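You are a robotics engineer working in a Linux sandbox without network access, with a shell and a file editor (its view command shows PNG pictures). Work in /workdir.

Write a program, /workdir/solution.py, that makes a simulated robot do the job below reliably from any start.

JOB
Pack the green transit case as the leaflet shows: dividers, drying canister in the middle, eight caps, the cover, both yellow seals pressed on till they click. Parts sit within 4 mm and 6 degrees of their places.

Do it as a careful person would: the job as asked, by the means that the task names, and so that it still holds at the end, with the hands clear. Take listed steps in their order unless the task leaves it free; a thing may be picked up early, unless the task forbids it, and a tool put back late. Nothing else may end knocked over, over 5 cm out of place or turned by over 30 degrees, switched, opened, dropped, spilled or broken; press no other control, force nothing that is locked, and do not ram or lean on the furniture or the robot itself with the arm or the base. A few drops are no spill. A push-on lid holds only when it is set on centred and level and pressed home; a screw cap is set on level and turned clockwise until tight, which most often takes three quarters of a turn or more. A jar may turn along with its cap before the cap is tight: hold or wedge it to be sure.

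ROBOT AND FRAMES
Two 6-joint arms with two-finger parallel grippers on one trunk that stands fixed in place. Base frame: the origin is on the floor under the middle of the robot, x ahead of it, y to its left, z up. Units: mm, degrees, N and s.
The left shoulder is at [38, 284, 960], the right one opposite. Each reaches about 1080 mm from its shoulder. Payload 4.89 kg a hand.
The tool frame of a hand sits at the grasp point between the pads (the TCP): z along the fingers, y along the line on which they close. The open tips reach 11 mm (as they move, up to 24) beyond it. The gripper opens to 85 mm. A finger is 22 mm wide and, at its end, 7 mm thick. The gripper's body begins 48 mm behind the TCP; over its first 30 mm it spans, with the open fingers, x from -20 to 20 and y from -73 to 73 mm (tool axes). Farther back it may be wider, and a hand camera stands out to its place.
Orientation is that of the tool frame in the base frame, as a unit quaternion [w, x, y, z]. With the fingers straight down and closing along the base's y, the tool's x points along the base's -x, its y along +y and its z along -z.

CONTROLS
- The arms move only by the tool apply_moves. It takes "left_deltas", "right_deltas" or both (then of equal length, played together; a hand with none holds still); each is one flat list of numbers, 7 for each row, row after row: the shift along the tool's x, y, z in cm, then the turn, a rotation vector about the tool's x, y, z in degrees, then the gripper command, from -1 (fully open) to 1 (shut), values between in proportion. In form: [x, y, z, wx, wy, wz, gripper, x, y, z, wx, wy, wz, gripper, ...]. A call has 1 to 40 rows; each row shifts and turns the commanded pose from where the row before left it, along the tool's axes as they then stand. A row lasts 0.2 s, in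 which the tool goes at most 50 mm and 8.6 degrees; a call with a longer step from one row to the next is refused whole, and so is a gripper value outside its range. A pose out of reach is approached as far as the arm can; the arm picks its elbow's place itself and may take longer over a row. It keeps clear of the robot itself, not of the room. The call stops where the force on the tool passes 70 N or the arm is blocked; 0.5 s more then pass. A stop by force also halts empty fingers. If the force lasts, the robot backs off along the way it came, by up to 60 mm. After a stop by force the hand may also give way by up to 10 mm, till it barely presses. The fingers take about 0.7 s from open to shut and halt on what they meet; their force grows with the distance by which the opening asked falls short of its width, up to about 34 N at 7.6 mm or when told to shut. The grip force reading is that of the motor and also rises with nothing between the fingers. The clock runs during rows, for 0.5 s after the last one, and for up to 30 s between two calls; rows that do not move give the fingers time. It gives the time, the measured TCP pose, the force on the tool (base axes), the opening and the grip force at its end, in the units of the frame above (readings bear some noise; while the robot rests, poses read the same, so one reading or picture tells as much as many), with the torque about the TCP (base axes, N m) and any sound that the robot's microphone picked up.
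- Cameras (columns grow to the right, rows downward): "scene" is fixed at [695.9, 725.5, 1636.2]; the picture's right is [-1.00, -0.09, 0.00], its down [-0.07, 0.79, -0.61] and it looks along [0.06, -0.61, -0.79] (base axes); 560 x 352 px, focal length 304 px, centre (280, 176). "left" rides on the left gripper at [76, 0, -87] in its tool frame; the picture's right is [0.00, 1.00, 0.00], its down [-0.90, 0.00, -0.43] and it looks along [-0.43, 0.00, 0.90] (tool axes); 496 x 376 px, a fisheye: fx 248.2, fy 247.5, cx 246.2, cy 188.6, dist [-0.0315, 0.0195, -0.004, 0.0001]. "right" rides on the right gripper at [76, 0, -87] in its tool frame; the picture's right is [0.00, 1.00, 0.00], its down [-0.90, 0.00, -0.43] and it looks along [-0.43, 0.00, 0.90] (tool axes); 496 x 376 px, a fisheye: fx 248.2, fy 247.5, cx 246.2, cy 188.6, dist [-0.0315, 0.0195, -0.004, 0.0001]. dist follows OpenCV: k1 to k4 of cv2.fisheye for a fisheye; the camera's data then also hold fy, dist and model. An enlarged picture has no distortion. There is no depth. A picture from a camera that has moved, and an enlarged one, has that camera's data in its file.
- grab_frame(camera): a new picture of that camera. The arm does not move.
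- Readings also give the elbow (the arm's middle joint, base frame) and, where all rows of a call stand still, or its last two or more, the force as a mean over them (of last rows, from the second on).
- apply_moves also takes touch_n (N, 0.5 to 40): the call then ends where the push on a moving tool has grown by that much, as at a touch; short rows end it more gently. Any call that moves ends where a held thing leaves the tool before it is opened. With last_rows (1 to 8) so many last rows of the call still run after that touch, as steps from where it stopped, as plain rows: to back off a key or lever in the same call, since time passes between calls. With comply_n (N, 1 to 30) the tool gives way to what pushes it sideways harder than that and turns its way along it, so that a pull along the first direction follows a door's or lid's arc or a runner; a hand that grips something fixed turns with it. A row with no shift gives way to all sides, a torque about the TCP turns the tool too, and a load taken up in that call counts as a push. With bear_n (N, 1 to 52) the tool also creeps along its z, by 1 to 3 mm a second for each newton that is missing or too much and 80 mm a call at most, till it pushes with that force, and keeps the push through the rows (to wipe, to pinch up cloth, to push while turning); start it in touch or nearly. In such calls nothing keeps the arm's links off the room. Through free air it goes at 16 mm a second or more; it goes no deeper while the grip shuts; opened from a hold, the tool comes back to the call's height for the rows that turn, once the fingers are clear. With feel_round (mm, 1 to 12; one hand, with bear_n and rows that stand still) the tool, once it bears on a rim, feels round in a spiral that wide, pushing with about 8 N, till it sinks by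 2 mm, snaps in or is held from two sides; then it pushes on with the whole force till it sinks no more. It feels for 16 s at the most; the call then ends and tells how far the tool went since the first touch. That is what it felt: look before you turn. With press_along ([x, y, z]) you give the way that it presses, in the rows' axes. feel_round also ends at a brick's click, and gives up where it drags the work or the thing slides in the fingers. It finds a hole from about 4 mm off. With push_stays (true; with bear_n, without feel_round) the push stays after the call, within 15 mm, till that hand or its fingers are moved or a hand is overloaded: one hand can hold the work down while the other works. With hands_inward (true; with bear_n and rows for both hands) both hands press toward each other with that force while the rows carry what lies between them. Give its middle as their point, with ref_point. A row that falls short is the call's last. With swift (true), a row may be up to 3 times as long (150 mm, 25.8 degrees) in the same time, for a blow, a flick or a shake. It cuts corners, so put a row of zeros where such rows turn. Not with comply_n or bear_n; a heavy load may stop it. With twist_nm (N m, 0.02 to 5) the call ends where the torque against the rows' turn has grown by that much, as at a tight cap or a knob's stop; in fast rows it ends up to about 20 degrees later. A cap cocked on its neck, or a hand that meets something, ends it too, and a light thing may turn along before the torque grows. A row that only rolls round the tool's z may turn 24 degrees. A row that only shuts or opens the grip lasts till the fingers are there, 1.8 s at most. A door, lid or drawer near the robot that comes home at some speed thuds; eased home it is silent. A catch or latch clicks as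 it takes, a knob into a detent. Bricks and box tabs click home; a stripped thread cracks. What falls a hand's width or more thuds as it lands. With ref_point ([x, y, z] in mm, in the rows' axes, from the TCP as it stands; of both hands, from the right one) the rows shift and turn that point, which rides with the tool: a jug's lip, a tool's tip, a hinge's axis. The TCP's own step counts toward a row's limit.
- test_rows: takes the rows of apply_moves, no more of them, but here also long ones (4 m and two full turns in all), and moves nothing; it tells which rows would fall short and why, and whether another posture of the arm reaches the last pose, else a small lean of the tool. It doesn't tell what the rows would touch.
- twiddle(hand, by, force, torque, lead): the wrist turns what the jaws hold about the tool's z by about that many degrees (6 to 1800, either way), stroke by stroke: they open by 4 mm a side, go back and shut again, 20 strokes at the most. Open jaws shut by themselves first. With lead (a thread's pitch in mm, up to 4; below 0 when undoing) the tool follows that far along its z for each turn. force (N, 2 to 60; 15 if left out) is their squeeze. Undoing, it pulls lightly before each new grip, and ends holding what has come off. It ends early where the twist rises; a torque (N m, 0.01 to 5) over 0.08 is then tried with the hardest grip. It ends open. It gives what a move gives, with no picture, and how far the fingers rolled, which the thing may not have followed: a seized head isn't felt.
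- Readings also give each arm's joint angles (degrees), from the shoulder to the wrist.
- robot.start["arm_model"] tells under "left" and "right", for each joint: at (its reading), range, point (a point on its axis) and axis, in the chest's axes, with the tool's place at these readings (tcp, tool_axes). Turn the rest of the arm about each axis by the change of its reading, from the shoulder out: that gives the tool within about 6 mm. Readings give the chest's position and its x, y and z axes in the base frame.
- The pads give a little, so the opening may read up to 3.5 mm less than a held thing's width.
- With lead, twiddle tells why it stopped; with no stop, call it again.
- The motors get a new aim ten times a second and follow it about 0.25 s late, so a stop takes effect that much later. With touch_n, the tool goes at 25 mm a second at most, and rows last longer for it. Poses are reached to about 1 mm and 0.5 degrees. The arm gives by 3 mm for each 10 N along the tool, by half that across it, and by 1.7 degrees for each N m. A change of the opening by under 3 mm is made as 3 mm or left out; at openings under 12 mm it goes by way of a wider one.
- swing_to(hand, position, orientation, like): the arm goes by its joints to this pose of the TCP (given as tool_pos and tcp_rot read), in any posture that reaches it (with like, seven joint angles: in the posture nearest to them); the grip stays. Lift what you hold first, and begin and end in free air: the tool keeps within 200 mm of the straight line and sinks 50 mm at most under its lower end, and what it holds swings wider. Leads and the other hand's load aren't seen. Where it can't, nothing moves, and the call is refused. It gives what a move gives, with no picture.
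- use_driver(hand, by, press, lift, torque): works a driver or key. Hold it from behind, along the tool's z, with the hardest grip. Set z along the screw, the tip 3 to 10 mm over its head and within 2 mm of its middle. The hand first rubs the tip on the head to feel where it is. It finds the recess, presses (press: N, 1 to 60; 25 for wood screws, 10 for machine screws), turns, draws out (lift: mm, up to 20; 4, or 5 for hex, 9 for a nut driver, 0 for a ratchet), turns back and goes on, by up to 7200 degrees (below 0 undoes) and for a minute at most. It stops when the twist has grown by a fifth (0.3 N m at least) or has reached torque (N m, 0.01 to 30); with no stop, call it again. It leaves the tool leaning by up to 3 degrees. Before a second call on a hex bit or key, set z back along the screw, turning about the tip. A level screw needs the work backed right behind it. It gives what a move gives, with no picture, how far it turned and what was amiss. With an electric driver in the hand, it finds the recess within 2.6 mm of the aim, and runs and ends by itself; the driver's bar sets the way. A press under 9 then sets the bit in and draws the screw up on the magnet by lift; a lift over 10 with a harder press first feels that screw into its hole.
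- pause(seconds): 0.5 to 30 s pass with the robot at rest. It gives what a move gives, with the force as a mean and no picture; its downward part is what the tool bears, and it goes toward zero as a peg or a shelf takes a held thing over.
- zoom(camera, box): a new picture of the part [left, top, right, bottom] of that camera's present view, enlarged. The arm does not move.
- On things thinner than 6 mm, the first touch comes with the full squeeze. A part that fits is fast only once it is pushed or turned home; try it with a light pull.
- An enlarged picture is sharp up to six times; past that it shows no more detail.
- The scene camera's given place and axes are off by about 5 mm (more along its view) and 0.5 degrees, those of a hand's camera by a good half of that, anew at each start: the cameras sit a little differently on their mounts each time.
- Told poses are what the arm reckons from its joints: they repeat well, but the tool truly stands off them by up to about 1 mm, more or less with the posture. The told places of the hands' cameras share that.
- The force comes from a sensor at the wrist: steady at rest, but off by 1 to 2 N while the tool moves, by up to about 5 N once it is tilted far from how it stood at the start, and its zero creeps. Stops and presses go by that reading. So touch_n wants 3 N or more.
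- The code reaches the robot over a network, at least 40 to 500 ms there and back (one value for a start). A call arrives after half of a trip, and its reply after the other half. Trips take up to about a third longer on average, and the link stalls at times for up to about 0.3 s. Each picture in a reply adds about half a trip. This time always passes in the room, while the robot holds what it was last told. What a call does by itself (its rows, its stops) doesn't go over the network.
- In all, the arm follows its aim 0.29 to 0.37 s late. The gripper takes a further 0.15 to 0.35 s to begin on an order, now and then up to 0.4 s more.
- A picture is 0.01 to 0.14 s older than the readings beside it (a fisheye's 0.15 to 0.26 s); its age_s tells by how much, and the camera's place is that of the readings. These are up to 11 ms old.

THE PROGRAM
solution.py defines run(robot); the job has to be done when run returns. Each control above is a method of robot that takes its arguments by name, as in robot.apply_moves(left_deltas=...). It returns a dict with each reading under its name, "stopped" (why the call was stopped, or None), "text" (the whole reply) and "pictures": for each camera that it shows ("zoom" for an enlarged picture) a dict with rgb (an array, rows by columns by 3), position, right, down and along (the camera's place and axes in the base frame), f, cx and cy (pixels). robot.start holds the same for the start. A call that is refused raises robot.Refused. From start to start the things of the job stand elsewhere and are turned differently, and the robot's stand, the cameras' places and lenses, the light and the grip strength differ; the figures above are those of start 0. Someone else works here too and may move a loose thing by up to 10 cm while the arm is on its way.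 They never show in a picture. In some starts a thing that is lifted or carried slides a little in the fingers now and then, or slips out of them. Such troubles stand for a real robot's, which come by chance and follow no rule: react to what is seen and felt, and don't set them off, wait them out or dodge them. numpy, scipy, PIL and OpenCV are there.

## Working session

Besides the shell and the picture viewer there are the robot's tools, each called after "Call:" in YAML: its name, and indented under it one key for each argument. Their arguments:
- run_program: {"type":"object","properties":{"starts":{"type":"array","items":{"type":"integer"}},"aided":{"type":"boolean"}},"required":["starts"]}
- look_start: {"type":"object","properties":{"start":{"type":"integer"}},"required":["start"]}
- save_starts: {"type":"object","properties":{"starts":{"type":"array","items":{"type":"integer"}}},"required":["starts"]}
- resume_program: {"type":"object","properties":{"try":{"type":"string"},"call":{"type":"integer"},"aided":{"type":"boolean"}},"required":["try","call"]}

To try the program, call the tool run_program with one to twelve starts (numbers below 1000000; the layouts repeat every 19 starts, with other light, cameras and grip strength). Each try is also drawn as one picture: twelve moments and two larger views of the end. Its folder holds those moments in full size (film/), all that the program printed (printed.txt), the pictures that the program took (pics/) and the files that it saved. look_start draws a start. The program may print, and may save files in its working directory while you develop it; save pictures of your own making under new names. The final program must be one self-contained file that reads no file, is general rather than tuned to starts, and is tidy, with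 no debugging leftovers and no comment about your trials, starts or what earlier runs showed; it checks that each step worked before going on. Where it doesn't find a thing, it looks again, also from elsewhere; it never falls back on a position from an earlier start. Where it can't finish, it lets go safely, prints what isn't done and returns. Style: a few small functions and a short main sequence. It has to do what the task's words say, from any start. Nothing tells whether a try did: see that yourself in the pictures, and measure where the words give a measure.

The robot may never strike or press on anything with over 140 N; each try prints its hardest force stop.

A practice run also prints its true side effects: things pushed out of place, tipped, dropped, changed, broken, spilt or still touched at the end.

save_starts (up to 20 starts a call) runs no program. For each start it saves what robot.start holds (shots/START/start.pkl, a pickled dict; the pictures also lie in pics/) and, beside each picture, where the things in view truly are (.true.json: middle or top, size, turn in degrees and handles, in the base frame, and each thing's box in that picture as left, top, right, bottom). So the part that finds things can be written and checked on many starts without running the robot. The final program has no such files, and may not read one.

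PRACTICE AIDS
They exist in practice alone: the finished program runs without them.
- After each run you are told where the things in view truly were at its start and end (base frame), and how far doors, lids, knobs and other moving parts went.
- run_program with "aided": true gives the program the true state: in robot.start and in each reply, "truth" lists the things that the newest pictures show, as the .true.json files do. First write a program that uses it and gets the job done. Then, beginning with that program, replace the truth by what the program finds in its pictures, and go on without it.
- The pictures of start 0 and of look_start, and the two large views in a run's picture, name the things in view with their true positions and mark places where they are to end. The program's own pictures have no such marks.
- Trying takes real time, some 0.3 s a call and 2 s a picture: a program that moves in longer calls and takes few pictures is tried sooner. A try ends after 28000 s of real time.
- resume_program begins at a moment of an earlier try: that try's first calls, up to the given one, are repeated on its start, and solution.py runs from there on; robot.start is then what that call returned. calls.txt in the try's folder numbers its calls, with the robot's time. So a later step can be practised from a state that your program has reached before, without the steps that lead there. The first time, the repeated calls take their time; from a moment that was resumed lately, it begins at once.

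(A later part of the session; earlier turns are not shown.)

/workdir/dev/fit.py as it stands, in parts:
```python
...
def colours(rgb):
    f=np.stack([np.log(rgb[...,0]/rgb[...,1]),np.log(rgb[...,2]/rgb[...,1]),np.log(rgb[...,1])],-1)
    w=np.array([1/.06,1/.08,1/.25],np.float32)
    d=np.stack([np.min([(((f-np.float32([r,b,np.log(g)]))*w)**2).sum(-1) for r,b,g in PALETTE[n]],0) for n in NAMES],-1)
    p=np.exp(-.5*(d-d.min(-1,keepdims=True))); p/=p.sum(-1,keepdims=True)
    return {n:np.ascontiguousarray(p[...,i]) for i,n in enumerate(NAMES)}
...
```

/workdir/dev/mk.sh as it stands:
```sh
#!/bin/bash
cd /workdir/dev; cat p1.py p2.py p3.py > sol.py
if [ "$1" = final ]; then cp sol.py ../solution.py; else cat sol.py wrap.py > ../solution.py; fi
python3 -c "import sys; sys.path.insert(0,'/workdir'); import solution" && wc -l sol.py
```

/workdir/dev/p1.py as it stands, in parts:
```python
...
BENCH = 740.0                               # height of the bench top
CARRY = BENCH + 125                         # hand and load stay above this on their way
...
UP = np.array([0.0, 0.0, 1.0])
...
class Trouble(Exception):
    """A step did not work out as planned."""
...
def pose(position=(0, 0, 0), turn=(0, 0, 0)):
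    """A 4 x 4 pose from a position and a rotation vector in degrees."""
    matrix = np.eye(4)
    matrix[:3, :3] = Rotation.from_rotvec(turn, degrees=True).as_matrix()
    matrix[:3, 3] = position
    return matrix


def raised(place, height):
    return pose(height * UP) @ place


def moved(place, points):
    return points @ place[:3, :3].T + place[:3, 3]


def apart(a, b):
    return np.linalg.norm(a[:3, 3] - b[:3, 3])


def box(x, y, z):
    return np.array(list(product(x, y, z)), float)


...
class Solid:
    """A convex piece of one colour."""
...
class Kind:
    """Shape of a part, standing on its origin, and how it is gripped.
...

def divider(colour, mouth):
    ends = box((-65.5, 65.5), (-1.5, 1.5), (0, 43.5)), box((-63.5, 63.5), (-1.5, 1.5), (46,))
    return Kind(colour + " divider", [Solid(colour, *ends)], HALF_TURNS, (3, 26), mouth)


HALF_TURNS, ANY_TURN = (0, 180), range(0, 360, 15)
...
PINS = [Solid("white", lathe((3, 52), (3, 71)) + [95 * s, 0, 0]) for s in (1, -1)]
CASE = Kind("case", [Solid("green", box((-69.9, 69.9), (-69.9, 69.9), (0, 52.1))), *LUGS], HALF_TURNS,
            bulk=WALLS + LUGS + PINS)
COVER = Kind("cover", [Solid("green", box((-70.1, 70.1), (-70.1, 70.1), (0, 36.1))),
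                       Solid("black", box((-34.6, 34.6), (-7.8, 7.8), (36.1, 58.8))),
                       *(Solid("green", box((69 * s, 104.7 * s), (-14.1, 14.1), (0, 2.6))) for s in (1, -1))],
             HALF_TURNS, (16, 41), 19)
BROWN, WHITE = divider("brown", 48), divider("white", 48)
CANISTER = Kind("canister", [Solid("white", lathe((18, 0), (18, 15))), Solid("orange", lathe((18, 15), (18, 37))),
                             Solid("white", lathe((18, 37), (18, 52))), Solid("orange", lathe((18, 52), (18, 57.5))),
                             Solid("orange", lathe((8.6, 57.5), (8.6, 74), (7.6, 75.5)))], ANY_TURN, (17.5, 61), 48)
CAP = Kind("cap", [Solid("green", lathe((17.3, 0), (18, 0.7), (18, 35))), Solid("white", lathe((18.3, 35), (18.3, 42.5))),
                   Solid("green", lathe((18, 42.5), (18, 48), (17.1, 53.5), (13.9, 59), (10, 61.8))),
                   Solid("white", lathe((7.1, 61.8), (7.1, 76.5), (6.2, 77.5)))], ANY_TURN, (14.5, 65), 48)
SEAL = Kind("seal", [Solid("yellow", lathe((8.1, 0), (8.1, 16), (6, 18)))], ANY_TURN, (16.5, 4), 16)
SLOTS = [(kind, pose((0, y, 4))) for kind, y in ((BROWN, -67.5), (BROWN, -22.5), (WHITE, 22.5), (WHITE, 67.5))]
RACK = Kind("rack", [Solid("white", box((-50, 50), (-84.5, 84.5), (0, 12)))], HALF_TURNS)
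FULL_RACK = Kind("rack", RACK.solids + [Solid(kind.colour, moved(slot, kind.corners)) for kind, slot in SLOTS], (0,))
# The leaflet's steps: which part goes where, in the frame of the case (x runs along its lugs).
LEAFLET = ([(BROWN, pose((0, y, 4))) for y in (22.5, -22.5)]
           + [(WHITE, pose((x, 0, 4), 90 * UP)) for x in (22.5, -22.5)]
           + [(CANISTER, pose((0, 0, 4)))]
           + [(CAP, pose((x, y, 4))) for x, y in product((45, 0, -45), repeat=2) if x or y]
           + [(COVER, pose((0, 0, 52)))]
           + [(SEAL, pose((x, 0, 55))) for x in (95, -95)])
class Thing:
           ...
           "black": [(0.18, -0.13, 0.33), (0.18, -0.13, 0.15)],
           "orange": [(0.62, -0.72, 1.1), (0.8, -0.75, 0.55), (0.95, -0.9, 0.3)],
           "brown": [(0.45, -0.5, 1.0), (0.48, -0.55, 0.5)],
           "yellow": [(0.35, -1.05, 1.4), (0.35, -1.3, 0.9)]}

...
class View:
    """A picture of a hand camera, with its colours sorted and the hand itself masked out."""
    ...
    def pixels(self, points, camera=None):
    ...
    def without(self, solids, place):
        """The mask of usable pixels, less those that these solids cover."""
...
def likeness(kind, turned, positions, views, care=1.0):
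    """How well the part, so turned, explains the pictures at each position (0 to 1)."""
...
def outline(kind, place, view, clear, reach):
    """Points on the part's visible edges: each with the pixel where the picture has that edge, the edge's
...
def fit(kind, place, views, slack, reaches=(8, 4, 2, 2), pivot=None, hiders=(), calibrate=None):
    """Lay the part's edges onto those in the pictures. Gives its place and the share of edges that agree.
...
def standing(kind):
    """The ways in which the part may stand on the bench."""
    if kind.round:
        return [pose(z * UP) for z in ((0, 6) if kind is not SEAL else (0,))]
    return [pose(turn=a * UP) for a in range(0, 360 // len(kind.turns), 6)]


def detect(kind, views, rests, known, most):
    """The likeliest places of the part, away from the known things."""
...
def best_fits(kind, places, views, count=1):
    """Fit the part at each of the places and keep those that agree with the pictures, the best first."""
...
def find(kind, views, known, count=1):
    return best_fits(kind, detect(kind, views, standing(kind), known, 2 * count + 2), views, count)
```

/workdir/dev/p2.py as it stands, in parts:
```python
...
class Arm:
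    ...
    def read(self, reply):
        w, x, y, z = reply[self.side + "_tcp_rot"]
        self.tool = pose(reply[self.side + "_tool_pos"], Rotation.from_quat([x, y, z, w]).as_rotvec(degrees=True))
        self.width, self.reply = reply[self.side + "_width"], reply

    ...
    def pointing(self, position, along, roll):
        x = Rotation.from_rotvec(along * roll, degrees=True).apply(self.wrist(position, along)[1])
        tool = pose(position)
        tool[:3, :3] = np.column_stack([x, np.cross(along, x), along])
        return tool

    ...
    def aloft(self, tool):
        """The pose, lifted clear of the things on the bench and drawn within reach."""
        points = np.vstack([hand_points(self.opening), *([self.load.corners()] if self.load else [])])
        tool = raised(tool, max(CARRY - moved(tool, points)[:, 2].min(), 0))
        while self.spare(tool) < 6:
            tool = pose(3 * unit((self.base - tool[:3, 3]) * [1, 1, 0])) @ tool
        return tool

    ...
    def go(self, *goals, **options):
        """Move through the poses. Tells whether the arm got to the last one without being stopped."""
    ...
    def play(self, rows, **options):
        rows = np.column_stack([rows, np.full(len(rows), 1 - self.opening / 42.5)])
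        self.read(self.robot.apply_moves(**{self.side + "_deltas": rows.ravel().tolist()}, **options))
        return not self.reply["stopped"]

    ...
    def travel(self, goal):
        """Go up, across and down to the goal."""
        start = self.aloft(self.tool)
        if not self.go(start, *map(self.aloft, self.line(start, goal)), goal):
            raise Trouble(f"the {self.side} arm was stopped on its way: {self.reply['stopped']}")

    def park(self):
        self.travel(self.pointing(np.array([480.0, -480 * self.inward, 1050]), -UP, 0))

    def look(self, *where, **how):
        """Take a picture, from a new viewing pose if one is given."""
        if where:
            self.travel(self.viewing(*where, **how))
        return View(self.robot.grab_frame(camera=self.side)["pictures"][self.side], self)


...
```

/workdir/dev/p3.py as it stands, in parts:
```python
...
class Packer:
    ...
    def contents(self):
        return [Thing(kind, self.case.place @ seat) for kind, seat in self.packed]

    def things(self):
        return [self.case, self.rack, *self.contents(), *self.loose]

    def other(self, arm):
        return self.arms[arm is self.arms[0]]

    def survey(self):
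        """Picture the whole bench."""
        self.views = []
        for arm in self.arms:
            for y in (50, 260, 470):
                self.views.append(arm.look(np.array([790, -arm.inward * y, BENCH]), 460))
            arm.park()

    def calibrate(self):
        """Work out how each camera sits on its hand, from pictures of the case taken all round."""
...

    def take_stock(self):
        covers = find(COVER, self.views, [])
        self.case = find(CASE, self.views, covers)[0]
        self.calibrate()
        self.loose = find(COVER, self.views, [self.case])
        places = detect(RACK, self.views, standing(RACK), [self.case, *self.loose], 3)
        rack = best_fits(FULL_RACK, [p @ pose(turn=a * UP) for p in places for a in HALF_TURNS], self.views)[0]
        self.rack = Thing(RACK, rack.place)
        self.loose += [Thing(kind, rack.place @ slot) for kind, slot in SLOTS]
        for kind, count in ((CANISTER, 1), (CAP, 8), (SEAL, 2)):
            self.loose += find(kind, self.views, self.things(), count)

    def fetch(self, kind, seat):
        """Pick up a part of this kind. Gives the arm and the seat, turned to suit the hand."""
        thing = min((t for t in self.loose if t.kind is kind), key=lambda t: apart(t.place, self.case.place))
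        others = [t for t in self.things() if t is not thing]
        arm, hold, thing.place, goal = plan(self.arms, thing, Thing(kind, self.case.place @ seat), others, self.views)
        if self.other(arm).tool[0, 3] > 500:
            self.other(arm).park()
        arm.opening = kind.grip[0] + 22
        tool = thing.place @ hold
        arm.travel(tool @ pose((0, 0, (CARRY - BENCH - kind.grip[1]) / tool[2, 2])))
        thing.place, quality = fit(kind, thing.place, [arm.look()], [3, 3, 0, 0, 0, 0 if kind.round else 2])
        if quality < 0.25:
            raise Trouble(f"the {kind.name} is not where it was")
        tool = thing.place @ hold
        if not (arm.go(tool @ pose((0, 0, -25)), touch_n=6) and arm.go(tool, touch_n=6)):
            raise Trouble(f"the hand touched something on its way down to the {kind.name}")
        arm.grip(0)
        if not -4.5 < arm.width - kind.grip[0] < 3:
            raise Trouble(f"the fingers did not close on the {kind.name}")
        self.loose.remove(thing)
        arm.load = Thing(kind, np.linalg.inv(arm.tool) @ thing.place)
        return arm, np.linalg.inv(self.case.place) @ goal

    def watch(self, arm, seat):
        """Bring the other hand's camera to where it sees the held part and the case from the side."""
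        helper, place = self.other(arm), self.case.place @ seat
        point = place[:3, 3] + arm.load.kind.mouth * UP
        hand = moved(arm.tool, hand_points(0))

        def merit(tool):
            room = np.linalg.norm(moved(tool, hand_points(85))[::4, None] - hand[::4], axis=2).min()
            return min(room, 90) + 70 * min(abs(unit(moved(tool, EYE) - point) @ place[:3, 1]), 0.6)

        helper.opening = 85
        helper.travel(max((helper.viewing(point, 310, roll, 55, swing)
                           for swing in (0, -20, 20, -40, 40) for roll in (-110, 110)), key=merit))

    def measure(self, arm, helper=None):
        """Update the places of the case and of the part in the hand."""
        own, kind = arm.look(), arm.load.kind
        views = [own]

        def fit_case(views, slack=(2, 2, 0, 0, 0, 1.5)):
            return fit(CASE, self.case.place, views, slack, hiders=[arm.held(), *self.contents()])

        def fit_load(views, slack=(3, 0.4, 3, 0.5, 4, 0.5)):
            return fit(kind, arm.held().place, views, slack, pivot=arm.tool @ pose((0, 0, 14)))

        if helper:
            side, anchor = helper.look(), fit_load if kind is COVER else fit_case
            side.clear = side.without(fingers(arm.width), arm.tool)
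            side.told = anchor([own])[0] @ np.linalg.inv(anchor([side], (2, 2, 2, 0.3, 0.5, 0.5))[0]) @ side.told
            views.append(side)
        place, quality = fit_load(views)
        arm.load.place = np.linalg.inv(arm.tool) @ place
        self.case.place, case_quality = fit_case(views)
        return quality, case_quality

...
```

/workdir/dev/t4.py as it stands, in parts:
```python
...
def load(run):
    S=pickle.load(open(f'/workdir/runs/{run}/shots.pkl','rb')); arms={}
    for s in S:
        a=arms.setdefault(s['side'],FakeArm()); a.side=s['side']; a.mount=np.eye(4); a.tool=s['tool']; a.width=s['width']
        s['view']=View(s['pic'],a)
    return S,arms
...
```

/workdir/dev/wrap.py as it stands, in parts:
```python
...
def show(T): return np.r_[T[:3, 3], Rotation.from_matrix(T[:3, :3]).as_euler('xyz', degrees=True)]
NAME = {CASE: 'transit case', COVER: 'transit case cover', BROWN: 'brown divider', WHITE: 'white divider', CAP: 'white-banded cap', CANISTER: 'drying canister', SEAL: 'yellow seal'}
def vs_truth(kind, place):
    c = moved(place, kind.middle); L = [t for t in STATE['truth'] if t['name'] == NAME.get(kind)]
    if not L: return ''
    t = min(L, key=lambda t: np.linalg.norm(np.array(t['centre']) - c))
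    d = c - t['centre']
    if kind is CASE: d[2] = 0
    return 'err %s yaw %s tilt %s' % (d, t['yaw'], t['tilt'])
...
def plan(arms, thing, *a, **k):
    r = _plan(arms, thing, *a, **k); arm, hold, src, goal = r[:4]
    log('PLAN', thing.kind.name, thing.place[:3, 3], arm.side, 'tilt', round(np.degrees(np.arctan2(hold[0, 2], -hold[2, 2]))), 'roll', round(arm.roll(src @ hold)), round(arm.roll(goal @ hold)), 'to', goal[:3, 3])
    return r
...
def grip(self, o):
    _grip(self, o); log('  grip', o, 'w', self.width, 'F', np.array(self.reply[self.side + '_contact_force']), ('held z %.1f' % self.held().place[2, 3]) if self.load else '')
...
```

View /workdir/runs/007_start1/film.png

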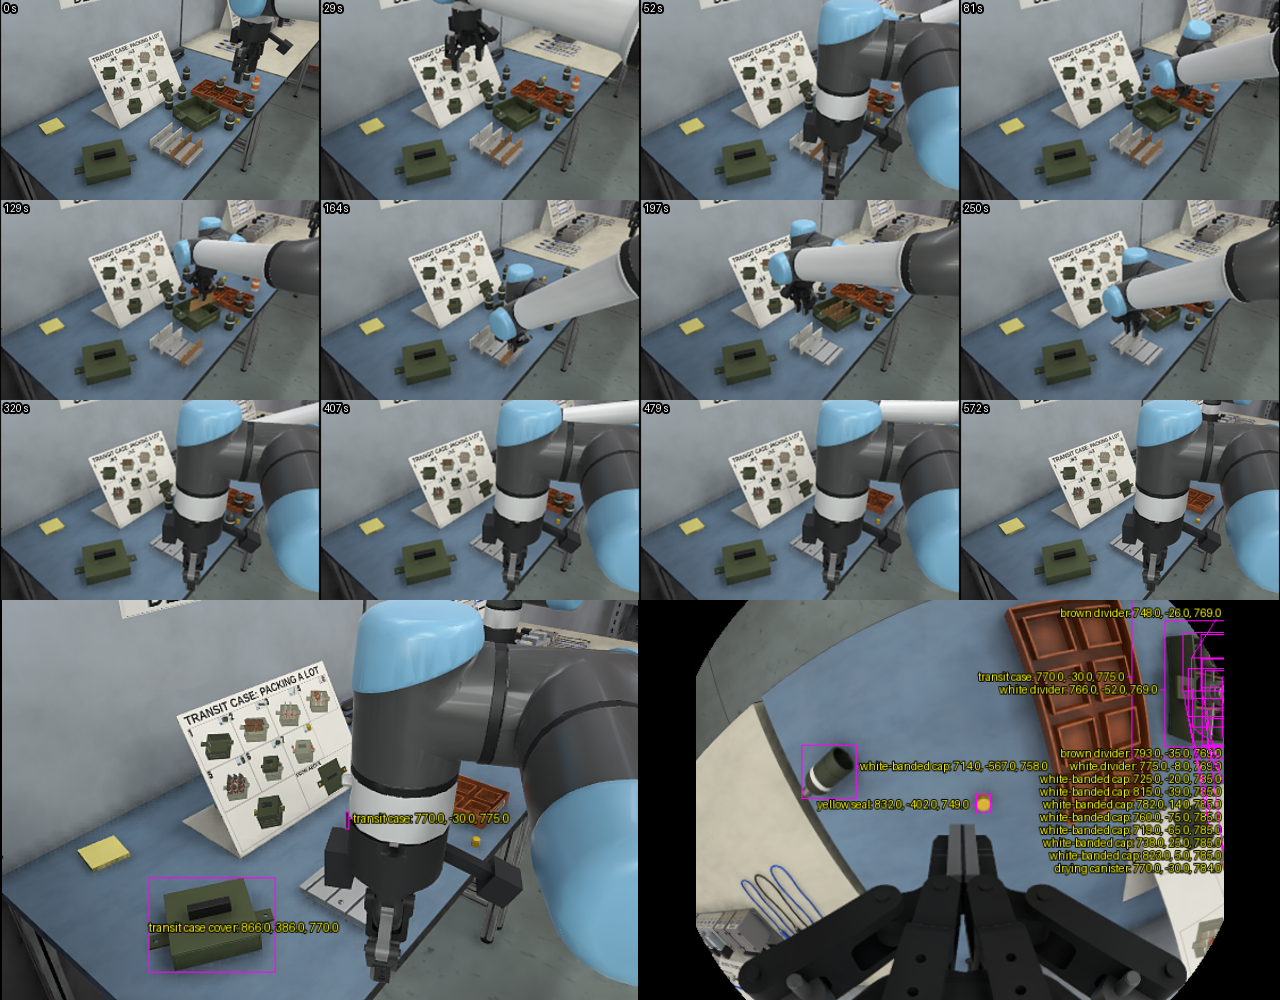

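```bash
cd /workdir; tail -n +121 runs/007_start1/log.txt | grep -v "fit.* case\|touch_n': 6" | cut -c1-200 | tail -42; echo; grep -v "fit.* case \|touch_n': 6" runs/007_start4/log.txt | cut -c1-170 | grep "PLAN\|touch\|TROUBLE\|cover\|cpu" | tail -42; grep stock runs/007_start7/log.txt | cut -c1-120
```

```text
181 t471   grip 0 w 14.5 F [0.2 0.4 0.6] 
183 t474   fit#126 cap [59] q0.55 d [ 2.4 -0.7 -2.6 -0.3 -3.4  0. ] yaw17.7 err [ 0.4 -1.9  1.5] yaw -88.0 tilt 1
185 t479   fit#128 cap [60] q0.65 d [ 0.   0.5  1.1  0.2 -0.7 -0. ] yaw18.1 err [ 0.2 -1.2  2.9] yaw -87.0 tilt 2
187 t481   fit#130 cap [61] q0.68 d [ 0.1 -0.1  0.3 -0.1 -0.2 -0. ] yaw18.1 err [-0.5 -0.7  3.1] yaw -87.0 tilt 3
188 t487     r {'touch_n': 5} [821.  -38.2 840.3] F [0.8 0.2 0.3] M [-0.09, 0.06, 0.01] w 14.5 stopped in row 22 (right hand): the force on the tool changed by as mu 
189 t489   grip 26.5 w 26.8 F [0.3 0.5 0.2] held z 750.3
190 t491 PLAN cap [ 792.2 -271.5  746. ] right tilt 0 roll 76 0 to [718.5 -65.5 744. ]
192 t496   fit#132 cap [62] q0.55 d [-0.2 -0.1  0.   0.   0.  -0. ] yaw-75.0 err [ 0.   0.7 -0.2] yaw -90.0 tilt 0
195 t503   grip 0 w 14.5 F [-0.2 -0.2  1.1] 
197 t508   fit#133 cap [63] q0.65 d [ 1.6 -0.9  2.5 -0.4 -2.9 -0. ] yaw18.2 err [-0.  -1.   2.7] yaw 3.0 tilt 0
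199 t512   fit#135 cap [64] q0.68 d [ 0.1  0.4  0.6  0.3 -0.2 -0. ] yaw18.2 err [-0.1 -0.9  3.3] yaw 3.0 tilt 3
201 t515   fit#137 cap [65] q0.65 d [-1.9  0.2 -3.3  0.2  3.5  0. ] yaw17.8 err [ 0.1 -1.1  0. ] yaw 3.0 tilt 3
202 t522     r {'touch_n': 5} [718.2 -65.7 835. ] F [ 0.2  0.3 -1.3] M [-0.05, 0.03, 0.0] w 14.5 stopped in row 25 (right hand): the force on the tool changed by as mu 
203 t523   grip 26.5 w 26.8 F [0.2 0.6 0.9] held z 746.1
204 t525 PLAN cap [ 996.7 -290.1  740. ] right tilt 22 roll 0 -2 to [761.5 -74.6 744. ]
206 t529   fit#139 cap [66] q0.75 d [ 0.3 -1.3  0.   0.   0.   0. ] yaw0.0 err [-0.  -0.4 -0.2] yaw -80.0 tilt 0
209 t537   grip 0 w 14.8 F [-0.3  0.4  0.5] 
211 t541   fit#140 cap [67] q0.61 d [-0.3 -0.4  0.4 -0.  -0.3  0. ] yaw17.9 err [-0.2 -0.7 -0.1] yaw -62.0 tilt 1
213 t545   fit#142 cap [68] q0.60 d [ 1.3 -0.6  1.2 -0.1 -2.1  0. ] yaw18.3 err [-0.5 -1.2  1.3] yaw -62.0 tilt 0
215 t548   fit#144 cap [69] q0.59 d [-0.   0.1  0.2 -0.1 -0.5 -0. ] yaw18.3 err [-0.1 -2.   1.9] yaw -62.0 tilt 2
216 t554     r {'touch_n': 5} [760.9 -75.  838.7] F [0.  0.  1.2] M [-0.03, -0.02, -0.01] w 14.8 stopped in row 23 (right hand): the force on the tool changed by as mu 
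217 t556   grip 26.5 w 26.8 F [-0.4  0.   1. ] held z 748.8
218 t558 PLAN cap [ 749.6 -486.1  740. ] right tilt 0 roll 13 -3 to [806.3 -84.3 744. ]
220 t562   fit#146 cap [70] q0.62 d [-0.4 -2.2  0.   0.   0.   0. ] yaw-30.0 err [ 0.1  0.2 -0.2] yaw -43.0 tilt 0
223 t570   grip 0 w 14.5 F [ 0.2 -0.1  0.7] 
224 t572     r {} [ 760.7 -405.4  954.5] F [0.7 0.5 0.9] M [-0.05, 0.08, -0.03] w 0.0 stopped in row 6 (right hand): the held thing left the tool; the comma ['heard: thud', 'stopped in row 6 (right ha
224 t572 TROUBLE the right arm was stopped on its way: stopped in row 6 (right hand): the held thing left the tool; the commanded pose is now the measured one
224 t572 Traceback (most recent call last):
  File "solution.py", line 773, in run
    try: _run(Spy(robot))
         ~~~~^^^^^^^^^^^^
  File "solution.py", line 705, in run
    packer.put(*packer.fetch(kind, seat))
    ~~~~~~~~~~^^^^^^^^^^^^^^^^^^^^^^^^^^^
  File "solution.py", line 677, in put
    arm.travel(arm.aloft(above(0)))
    ~~~~~~~~~~^^^^^^^^^^^^^^^^^^^^^
  File "solution.py", line 495, in travel
    raise Trouble(f"the {self.side} arm was stopped on its way: {self.reply['stopped']}")
<run_path>.Trouble: the right arm was stopped on its way: stopped in row 6 (right hand): the held thing left the tool; the commanded pose is now the measured one

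224 t572 cpu 41

34 t93  stock cover [944.7 406.2 740.    0.    0.    3.1] err [ 0.7 -0.8 -0.6] yaw -177.0 tilt 0
34 t93 PLAN brown divider [803.5 174.9 744. ] left tilt -22 roll -91 -110 to [870.5 -48.4 744. ]
49 t147     l {'touch_n': 5} [870.  -43.4 798.6] F [-1.1 -2.6  2.8] M [-0.19, 0.05, -0.02] w 2.9  
51 t150 PLAN brown divider [758.5 174.8 744. ] right tilt 22 roll -62 -82 to [914.9 -47.9 744. ]
67 t193     r {'touch_n': 5} [914.6 -51.8 798.5] F [0.4 0.3 2.9] M [-0.08, 0.07, 0.07] w 2.9  
69 t197 PLAN white divider [893.5 175.3 744. ] left tilt 15 roll 87 -23 to [891.7 -23.7 744. ]
85 t244     l {'touch_n': 5} [889.1 -24.4 797.8] F [-0.2 -0.7  3.1] M [0.08, 0.05, 0.0] w 2.9  
87 t248 PLAN white divider [848.5 175.1 744. ] left tilt 22 roll 89 -26 to [893.3 -69.9 744. ]
103 t290     l {'touch_n': 5} [890.7 -69.8 798. ] F [ 0.1 -1.3  2.8] M [0.13, 0.08, 0.08] w 2.9  
105 t294 PLAN canister [ 860.1 -489.1  740. ] right tilt 15 roll 0 -2 to [892.4 -47.8 744. ]
118 t331     r {'touch_n': 5} [890.6 -47.5 833.3] F [ 0.2 -0.5  1.8] M [0.07, 0.02, 0.04] w 17.6 stopped in row 26 (right hand): the force on the tool changed by as mu 
120 t334 PLAN cap [1029.8  -95.   740. ] right tilt 35 roll -4 2 to [845.7  -3.5 744. ]
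132 t362     r {'touch_n': 5} [839.4  -4.5 837.4] F [-0.1 -1.7  0.7] M [0.16, -0.07, 0.16] w 14.4 stopped in row 25 (right hand): the force on the tool changed by as mu 
134 t365 PLAN cap [ 891.9 -207.3  746. ] right tilt 15 roll 37 1 to [891.5  -1.1 744. ]
146 t395     r {'touch_n': 5} [891.1  -0.8 838. ] F [ 0.  -0.7  1.1] M [0.02, -0.02, 0.02] w 14.7 stopped in row 24 (right hand): the force on the tool changed by as mu 
148 t398 PLAN cap [ 750.8 -125.5  740. ] right tilt 22 roll -68 0 to [935.7   0.5 744. ]
160 t429     r {'touch_n': 5} [935.9   0.6 838.6] F [-0.3 -1.2  1. ] M [0.17, 0.02, 0.09] w 14.7 stopped in row 24 (right hand): the force on the tool changed by as mu 
162 t432 PLAN cap [972.2 100.4 740. ] left tilt 22 roll 4 6 to [848.2 -48.2 744. ]
175 t467     l {'touch_n': 5} [844.6 -48.1 838.4] F [ 0.  -1.   0.1] M [0.12, -0.06, 0.03] w 14.4 stopped in row 25 (left hand): the force on the tool changed by as muc 
177 t470 PLAN cap [1056.3 -248.8  740. ] right tilt 35 roll -12 -2 to [937.6 -45.7 744. ]
190 t505     r {'touch_n': 5} [932.3 -46.  838.1] F [ 0.2 -1.   1.3] M [0.16, 0.0, 0.11] w 14.7 stopped in row 25 (right hand): the force on the tool changed by as mu 
192 t509 PLAN cap [ 947.1 -355.8  740. ] right tilt 8 roll -5 -4 to [850.  -93.4 744. ]
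204 t537     r {'touch_n': 5} [853.1 -92.1 837.1] F [ 0.1 -0.3  1.3] M [0.07, 0.02, 0.02] w 14.7 stopped in row 21 (right hand): the force on the tool changed by as mu 
206 t540 PLAN cap [ 868.4 -377.2  740. ] right tilt 8 roll -7 -4 to [894.3 -91.7 744. ]
218 t568     r {'touch_n': 5} [897.4 -90.9 837.1] F [ 0.  -0.1  0.9] M [0.0, 0.0, 0.01] w 14.4 stopped in row 22 (right hand): the force on the tool changed by as mu 
220 t572 PLAN cap [ 758.1 -416.2  740. ] right tilt 15 roll 5 -5 to [938.8 -90.5 744. ]
232 t601     r {'touch_n': 5} [941.2 -89.2 838.8] F [ 0.1 -0.3  0.9] M [0.08, 0.01, 0.04] w 14.7 stopped in row 23 (right hand): the force on the tool changed by as mu 
234 t604 PLAN cover [944.7 406.2 740. ] left tilt 35 roll 5 72 to [892.6 -47.  792. ]
237 t613   fit#153 cover [74] q0.87 d [-0.2  0.1  0.   0.   0.  -0.2] yaw2.9 err [ 0.5 -0.7 -0.6] yaw -177.0 tilt 0
240 t622 TROUBLE the fingers did not close on the cover
<run_path>.Trouble: the fingers did not close on the cover
240 t622 cpu 40
34 t96  stock cover [794.7 389.8 740.    0.    0.  156.4] err [-1.3 -1.2 -0.6] yaw 156.0 tilt 0
34 t96  stock brown divider [656.8 173.9 744.    0.    0.  -89.9] err [-0.2 -1.1  0. ] yaw -90.0 tilt 0
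34 t96  stock brown divider [701.8 174.  744.    0.    0.  -89.9] err [-0.2 -1.   0. ] yaw -90.0 tilt 0
34 t96  stock white divider [746.8 174.1 744.    0.    0.  -89.9] err [-0.2 -0.9  0. ] yaw -90.0 tilt 0
34 t96  stock white divider [791.8 174.2 744.    0.    0.  -89.9] err [-0.2 -0.8  0. ] yaw -90.0 tilt 0
34 t96  stock cap [1031.5 -253.2  740.     0.     0.     0. ] err [-2.5 -1.2 -0.2] yaw 88.0 tilt 0
34 t96  stock cap [ 938.3 -246.1  740.     0.     0.     0. ] err [-1.7 -0.1 -0.2] yaw 29.0 tilt 0
34 t96  stock cap [920.4 -14.1 740.    0.    0.    0. ] err [-1.6 -1.1 -0.2] yaw 152.0 tilt 0
34 t96  stock cap [ 894.4 -134.9  740.     0.     0.     0. ] err [-1.6 -0.9 -0.2] yaw 99.0 tilt 0
34 t96  stock cap [898.5  96.5 740.    0.    0.    0. ] err [-1.5 -0.5 -0.2] yaw -108.0 tilt 0
34 t96  stock cap [ 867.2 -372.7  740.     0.     0.     0. ] err [-1.8  0.3 -0.2] yaw 95.0 tilt 0
34 t96  stock cap [ 724.9 -496.9  740.     0.     0.     0. ] err [-2.1  2.1 -0.2] yaw -110.0 tilt 0
34 t96  stock cap [ 706.8 -360.2  740.     0.     0.     0. ] err [-1.2  0.8 -0.2] yaw -124.0 tilt 0
34 t96  stock seal [655.1 -72.1 740.    0.    0.    0. ] err [-266.9  353.9    0. ] yaw 161.0 tilt 0
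34 t96  stock seal [ 920.  -425.7  740.     0.     0.     0. ] err [-2.   0.3  0. ] yaw 161.0 tilt 0
```

```bash
cd /workdir/dev; cat > lib.py <<'E'
import pickle,sys,time
exec(open('/workdir/dev/p1.py').read()+open('/workdir/dev/p2.py').read())
np.set_printoptions(precision=2,suppress=True,linewidth=200)
NAME={CASE:'transit case',COVER:'transit case cover',BROWN:'brown divider',WHITE:'white divider',CAP:'white-banded cap',CANISTER:'drying canister',SEAL:'yellow seal'}
def show(T): return np.r_[T[:3,3],Rotation.from_matrix(T[:3,:3]).as_euler('xyz',degrees=True)]
class FA: pass
COL={'bench':(90,130,200),'green':(40,130,40),'white':(255,255,255),'black':(0,0,0),'orange':(255,60,0),'brown':(200,160,60),'yellow':(255,255,0)}
def paint(v): return (sum(v.colours[c][...,None]*np.array(COL[c]) for c in COL)*(0.5+0.5*v.clear[...,None])).astype(np.uint8)
class Data:
    def __init__(s,run):
        s.d=pickle.load(open(f'/workdir/runs/{run}/data.pkl','rb')); s.fits=s.d['fits']; s.mount={}
        for f in s.fits:
            for i,t,m in f['views']: s.mount[s.d['views'][i]['side']]=m
    def view(s,i,told=None):
        r=s.d['views'][i]; a=FA(); a.side=r['side']; a.tool=r['tool']; a.width=r['width']; a.mount=s.mount.get(a.side,np.eye(4)); a.load=None
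        v=View(r['pic'],a); v.truth=r['truth']; v.n=r['n']
        if told is not None: v.told=told
        return v
    def draw(s,k,scale=4,half=60,place=None):
        f=s.fits[k]; kind=globals()[f['kind']]; place=f['end'] if place is None else place
        return [overlay(kind,place,s.view(i,t),scale,half,[Thing(globals()[n],p) for n,p in f['hiders']]) for i,t,m in f['views']]
def overlay(kind,place,v,scale=4,half=60,hiders=(),painted=False):
    c=v.pixels(moved(place,kind.middle)).round().astype(int); o=c-half
    src=paint(v) if painted else v.lens['rgb']
    im=cv2.warpAffine(src,np.array([[scale,0,-o[0]*scale],[0,scale,-o[1]*scale]],float),(2*half*scale,2*half*scale),flags=cv2.INTER_CUBIC)
    im=np.clip(255*(im/255.)**0.7,0,255).astype(np.uint8)
    mask=np.min([v.clear,*(v.without(t.kind.solids,t.place) for t in hiders)],axis=0)
    e=outline(kind,place,v,mask,2)
    for r in e:
        p=v.pixels(moved(place,r[:3])); ok=r[7]>0 and abs((p-r[3:5])@r[5:7])<1.2
        cv2.circle(im,tuple(((p-o)*scale).round().astype(int).tolist()),1,(0,255,0) if ok else (255,0,0),-1)
    return im
def save(ims,cols=3,name='a.png'):
    h=max(i.shape[0] for i in ims); w=max(i.shape[1] for i in ims); M=np.zeros(((len(ims)+cols-1)//cols*h,cols*w,3),np.uint8)
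    for k,i in enumerate(ims): M[k//cols*h:k//cols*h+i.shape[0],k%cols*w:k%cols*w+i.shape[1]]=i
    cv2.imwrite('/workdir/dev/'+name,M[...,::-1])
E
python3 - <<'E'
exec(open('/workdir/dev/lib.py').read())
D=Data('007_start7'); V=[D.view(i) for i in range(6)]
for k,f in enumerate(D.fits):
    if f['kind']=='CANISTER': print(k,show(f['start']),show(f['end']),f['q'])
T=pose((851,-456,740)); print(likeness(CANISTER,np.eye(4),T[None,:3,3],V)); T,q=fit(CANISTER,T,V,[5,5,0,0,0,0]); print(show(T),q)
save([overlay(CANISTER,T,v,6,30,painted=p) for p in (0,1) for v in V[:3]])
E
```

```text
22 [ 844. -448.  746.    0.    0.    0.] [ 847.63 -453.08  746.      0.      0.      0.  ] 0.29607250755287007
23 [ 860. -464.  740.    0.    0.    0.] [ 863.18 -459.07  740.      0.      0.      0.  ] 0.16718266253869968
24 [ 860. -304.  740.    0.    0.    0.] [ 859.82 -300.63  740.      0.      0.      0.  ] 0.12342569269521411
25 [ 840. -300.  746.    0.    0.    0.] [ 841.76 -297.45  746.      0.      0.      0.  ] 0.12030075187969924
[0.54]
[ 850.1  -456.37  740.      0.      0.      0.  ] 0.37920489296636084
```

View /workdir/dev/a.png

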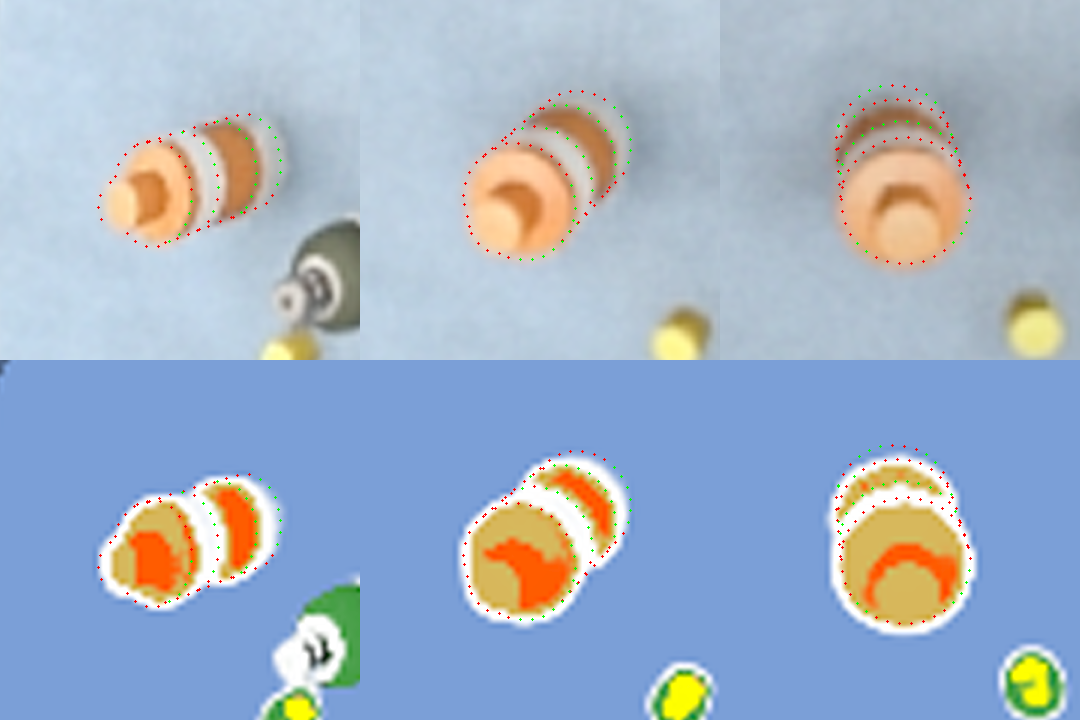

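```bash
cd /workdir/dev; python3 - <<'E'
s=open('p1.py').read()
s=s.replace('''           "orange": [(0.62, -0.72, 1.1), (0.8, -0.75, 0.55), (0.95, -0.9, 0.3)],
           "brown": [(0.45, -0.5, 1.0), (0.48, -0.55, 0.5)],
''','''           "orange": [(0.62, -0.72, 1.1), (0.8, -0.75, 0.55), (0.95, -0.9, 0.3), (0.45, -0.5, 1.0), (0.48, -0.55, 0.5)],
''')
s=s.replace('''def divider(colour, mouth):''','''def divider(name, colour):''')
s=s.replace('''Kind(colour + " divider", [Solid(colour, *ends)], HALF_TURNS, (3, 26), mouth)''','''Kind(name, [Solid(colour, *ends)], HALF_TURNS, (3, 24), 46)''')
s=s.replace('''divider("brown", 48), divider("white", 48)''','''divider("brown divider", "orange"), divider("white divider", "white")''')
s=s.replace("(17.5, 61), 48)","(17.5, 60), 46)").replace("(14.5, 65), 48)","(14.5, 63.5), 46)").replace("(16, 41), 19)","(16, 40), 19)")
s=s.replace("pose((0, y, 4))) for y in (22.5","pose((0, y, 6))) for y in (22.5").replace("pose((x, 0, 4), 90","pose((x, 0, 6), 90").replace("pose((0, 0, 4)))]","pose((0, 0, 6)))]").replace("pose((x, y, 4)))","pose((x, y, 6)))")
s=s.replace('''BROWN, WHITE = divider''','''CLOSED = Kind("closed case", [Solid("green", box((-70, 70), (-70, 70), (0, 88.1))), *PINS,
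                              Solid("black", box((-34.6, 34.6), (-7.8, 7.8), (88.1, 110.8))),
                              *(Solid("green", box((69 * s, 104.6 * s), (-14, 14), (48.2, 54.6))) for s in (1, -1))], HALF_TURNS)
BROWN, WHITE = divider''')
open('p1.py','w').write(s)
s=open('p3.py').read()
a=s.index('    def take_stock'); b=s.index('    def watch')
s=s[:a]+'''    def find_case(self):
        covers = [] if self.case and self.case.kind is CLOSED else find(COVER, self.views, [])
        cases = find(self.case.kind if self.case else CASE, self.views, covers)
        if not cases:
            raise Trouble("the case is not to be seen")
        if self.case and cases[0].place[:3, 0] @ self.case.place[:3, 0] < 0:
            cases[0].place = cases[0].place @ pose(turn=180 * UP)
        self.case = cases[0]

    def take_stock(self):
        self.survey()
        self.find_case()
        if not self.rack:
            self.calibrate()
            places = detect(RACK, self.views, standing(RACK), [self.case], 3)
            rack = best_fits(FULL_RACK, [p @ pose(turn=a * UP) for p in places for a in HALF_TURNS], self.views)[0]
            self.rack = Thing(RACK, rack.place)
            self.loose = [Thing(kind, rack.place @ slot) for kind, slot in SLOTS]
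        self.loose = [t for t in self.loose if t.kind in (BROWN, WHITE)]
        for kind in (COVER, CANISTER, CAP, SEAL):
            count = sum(k is kind for k, _ in LEAFLET) - sum(k is kind for k, _ in self.packed)
            if count:
                self.loose += find(kind, self.views, [self.case, *self.loose], count)

    def fetch(self, kind, seat):
        """Pick up a part of this kind. Gives the arm and the seat, turned to suit the hand."""
        thing = min((t for t in self.loose if t.kind is kind), key=lambda t: apart(t.place, self.case.place), default=None)
        if not thing:
            raise Trouble(f"no {kind.name} is to be seen")
        others = [t for t in self.things() if t is not thing]
        arm, hold, thing.place, goal = plan(self.arms, thing, Thing(kind, self.case.place @ seat), others, self.views)
        self.other(arm).park()
        arm.opening = kind.grip[0] + 22
        tool = thing.place @ hold
        arm.travel(tool @ pose((0, 0, (CARRY - BENCH - kind.grip[1]) / tool[2, 2])))
        for back in (28, 0, None):
            thing.place, quality = fit(kind, thing.place, [arm.look()], [3, 3, 0, 0, 0, 0 if kind.round else 2])
            if quality < 0.2:
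                raise Trouble(f"the {kind.name} is not where it was")
            if back is not None and not arm.go(thing.place @ hold @ pose((0, 0, -back)), touch_n=6):
                raise Trouble(f"the hand touched something on its way down to the {kind.name}")
        arm.grip(0)
        if not -4.5 < arm.width - kind.grip[0] < 3:
            raise Trouble(f"the fingers did not close on the {kind.name}")
        self.loose.remove(thing)
        arm.load = Thing(kind, np.linalg.inv(arm.tool) @ thing.place)
        return arm, np.linalg.inv(self.case.place) @ goal

'''+s[b:]
s=s.replace('''        return [Thing(kind, self.case.place @ seat) for kind, seat in self.packed]''','''        return [Thing(kind, self.case.place @ seat) for kind, seat in self.packed if self.case.kind is CASE or kind is SEAL]''')
s=s.replace("return fit(CASE, self.case.place, views, slack, hiders","return fit(self.case.kind, self.case.place, views, slack, hiders")
a=s.index('        return quality, case_quality')
s=s[:a]+'''        if quality < 0.25:
            raise Trouble(f"the {kind.name} has shifted in the hand")
        if case_quality < 0.4:
            raise Trouble("the case is not where it was")

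    def put(self, arm, seat):
        kind, helper = arm.load.kind, self.other(arm)

        def above(height):
            return raised(self.case.place @ seat @ np.linalg.inv(arm.load.place), height)

        arm.travel(arm.aloft(above(0)))
        self.watch(arm, seat)
        self.measure(arm, helper)
        arm.go(above(kind.mouth + 10), touch_n=6)
        self.measure(arm, helper)
        heights = np.r_[np.arange(kind.mouth + 4, kind.mouth - 6, -1.2), np.arange(kind.mouth - 6, 4, -4), np.arange(4, -1, -1.2)]
        arm.go(*map(above, heights), touch_n=5)
        if kind is SEAL:
            arm.play(np.zeros((15, 6)), bear_n=28, press_along=(-UP @ arm.tool[:3, :3]).tolist())
        if arm.tool[2, 3] - above(0)[2, 3] > 3:
            print("stuck", kind.name, round(arm.tool[2, 3] - above(0)[2, 3], 1))
        arm.grip(kind.grip[0] + 12)
        arm.load = None
        arm.go(arm.aloft(arm.tool))
        self.packed.append((kind, seat))
        if kind is COVER:
            self.case.kind = CLOSED
        helper.look()

    def recover(self):
        for arm in self.arms:
            if arm.load and arm.width < arm.load.kind.grip[0] / 2:
                arm.load = None
            if not arm.load:
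                arm.grip(max(arm.opening, 40))
            arm.park()
        self.take_stock()


def run(robot):
    packer = Packer(robot)
    for arm in packer.arms:
        arm.park()
    packer.take_stock()
    for kind, seat in LEAFLET:
        arm = None
        for _ in range(2):
            try:
                if not (arm and arm.load):
                    arm, turned = packer.fetch(kind, seat)
                packer.put(arm, turned)
                break
            except Trouble as trouble:
                print(str(trouble)[:60])
                packer.recover()
        if arm and arm.load:
            return
    for arm in packer.arms:
        arm.park()
'''
open('p3.py','w').write(s)
s=open('p2.py').read()
s=s.replace('''        self.travel(self.pointing(np.array([480.0, -480 * self.inward, 1050]), -UP, 0))''','''        rest = self.pointing(np.array([500.0, -480 * self.inward, 1050]), -UP, 0)
        if apart(rest, self.tool) > 20:
            self.travel(rest)''')
s=s.replace('''        if where:
            self.travel''','''        if where:
            self.opening = 0 if self.load else 85
            self.travel''')
open('p2.py','w').write(s)
E
sed -i "s/NAME = {CASE: 'transit case',/NAME = {CASE: 'transit case', CLOSED: 'transit case',/; s/if kind is CASE: d/if kind in (CASE, CLOSED): d/" wrap.py
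sed -i "s/'brown':(200,160,60),//" lib.py; ./mk.sh
```

```text
746 sol.py
```

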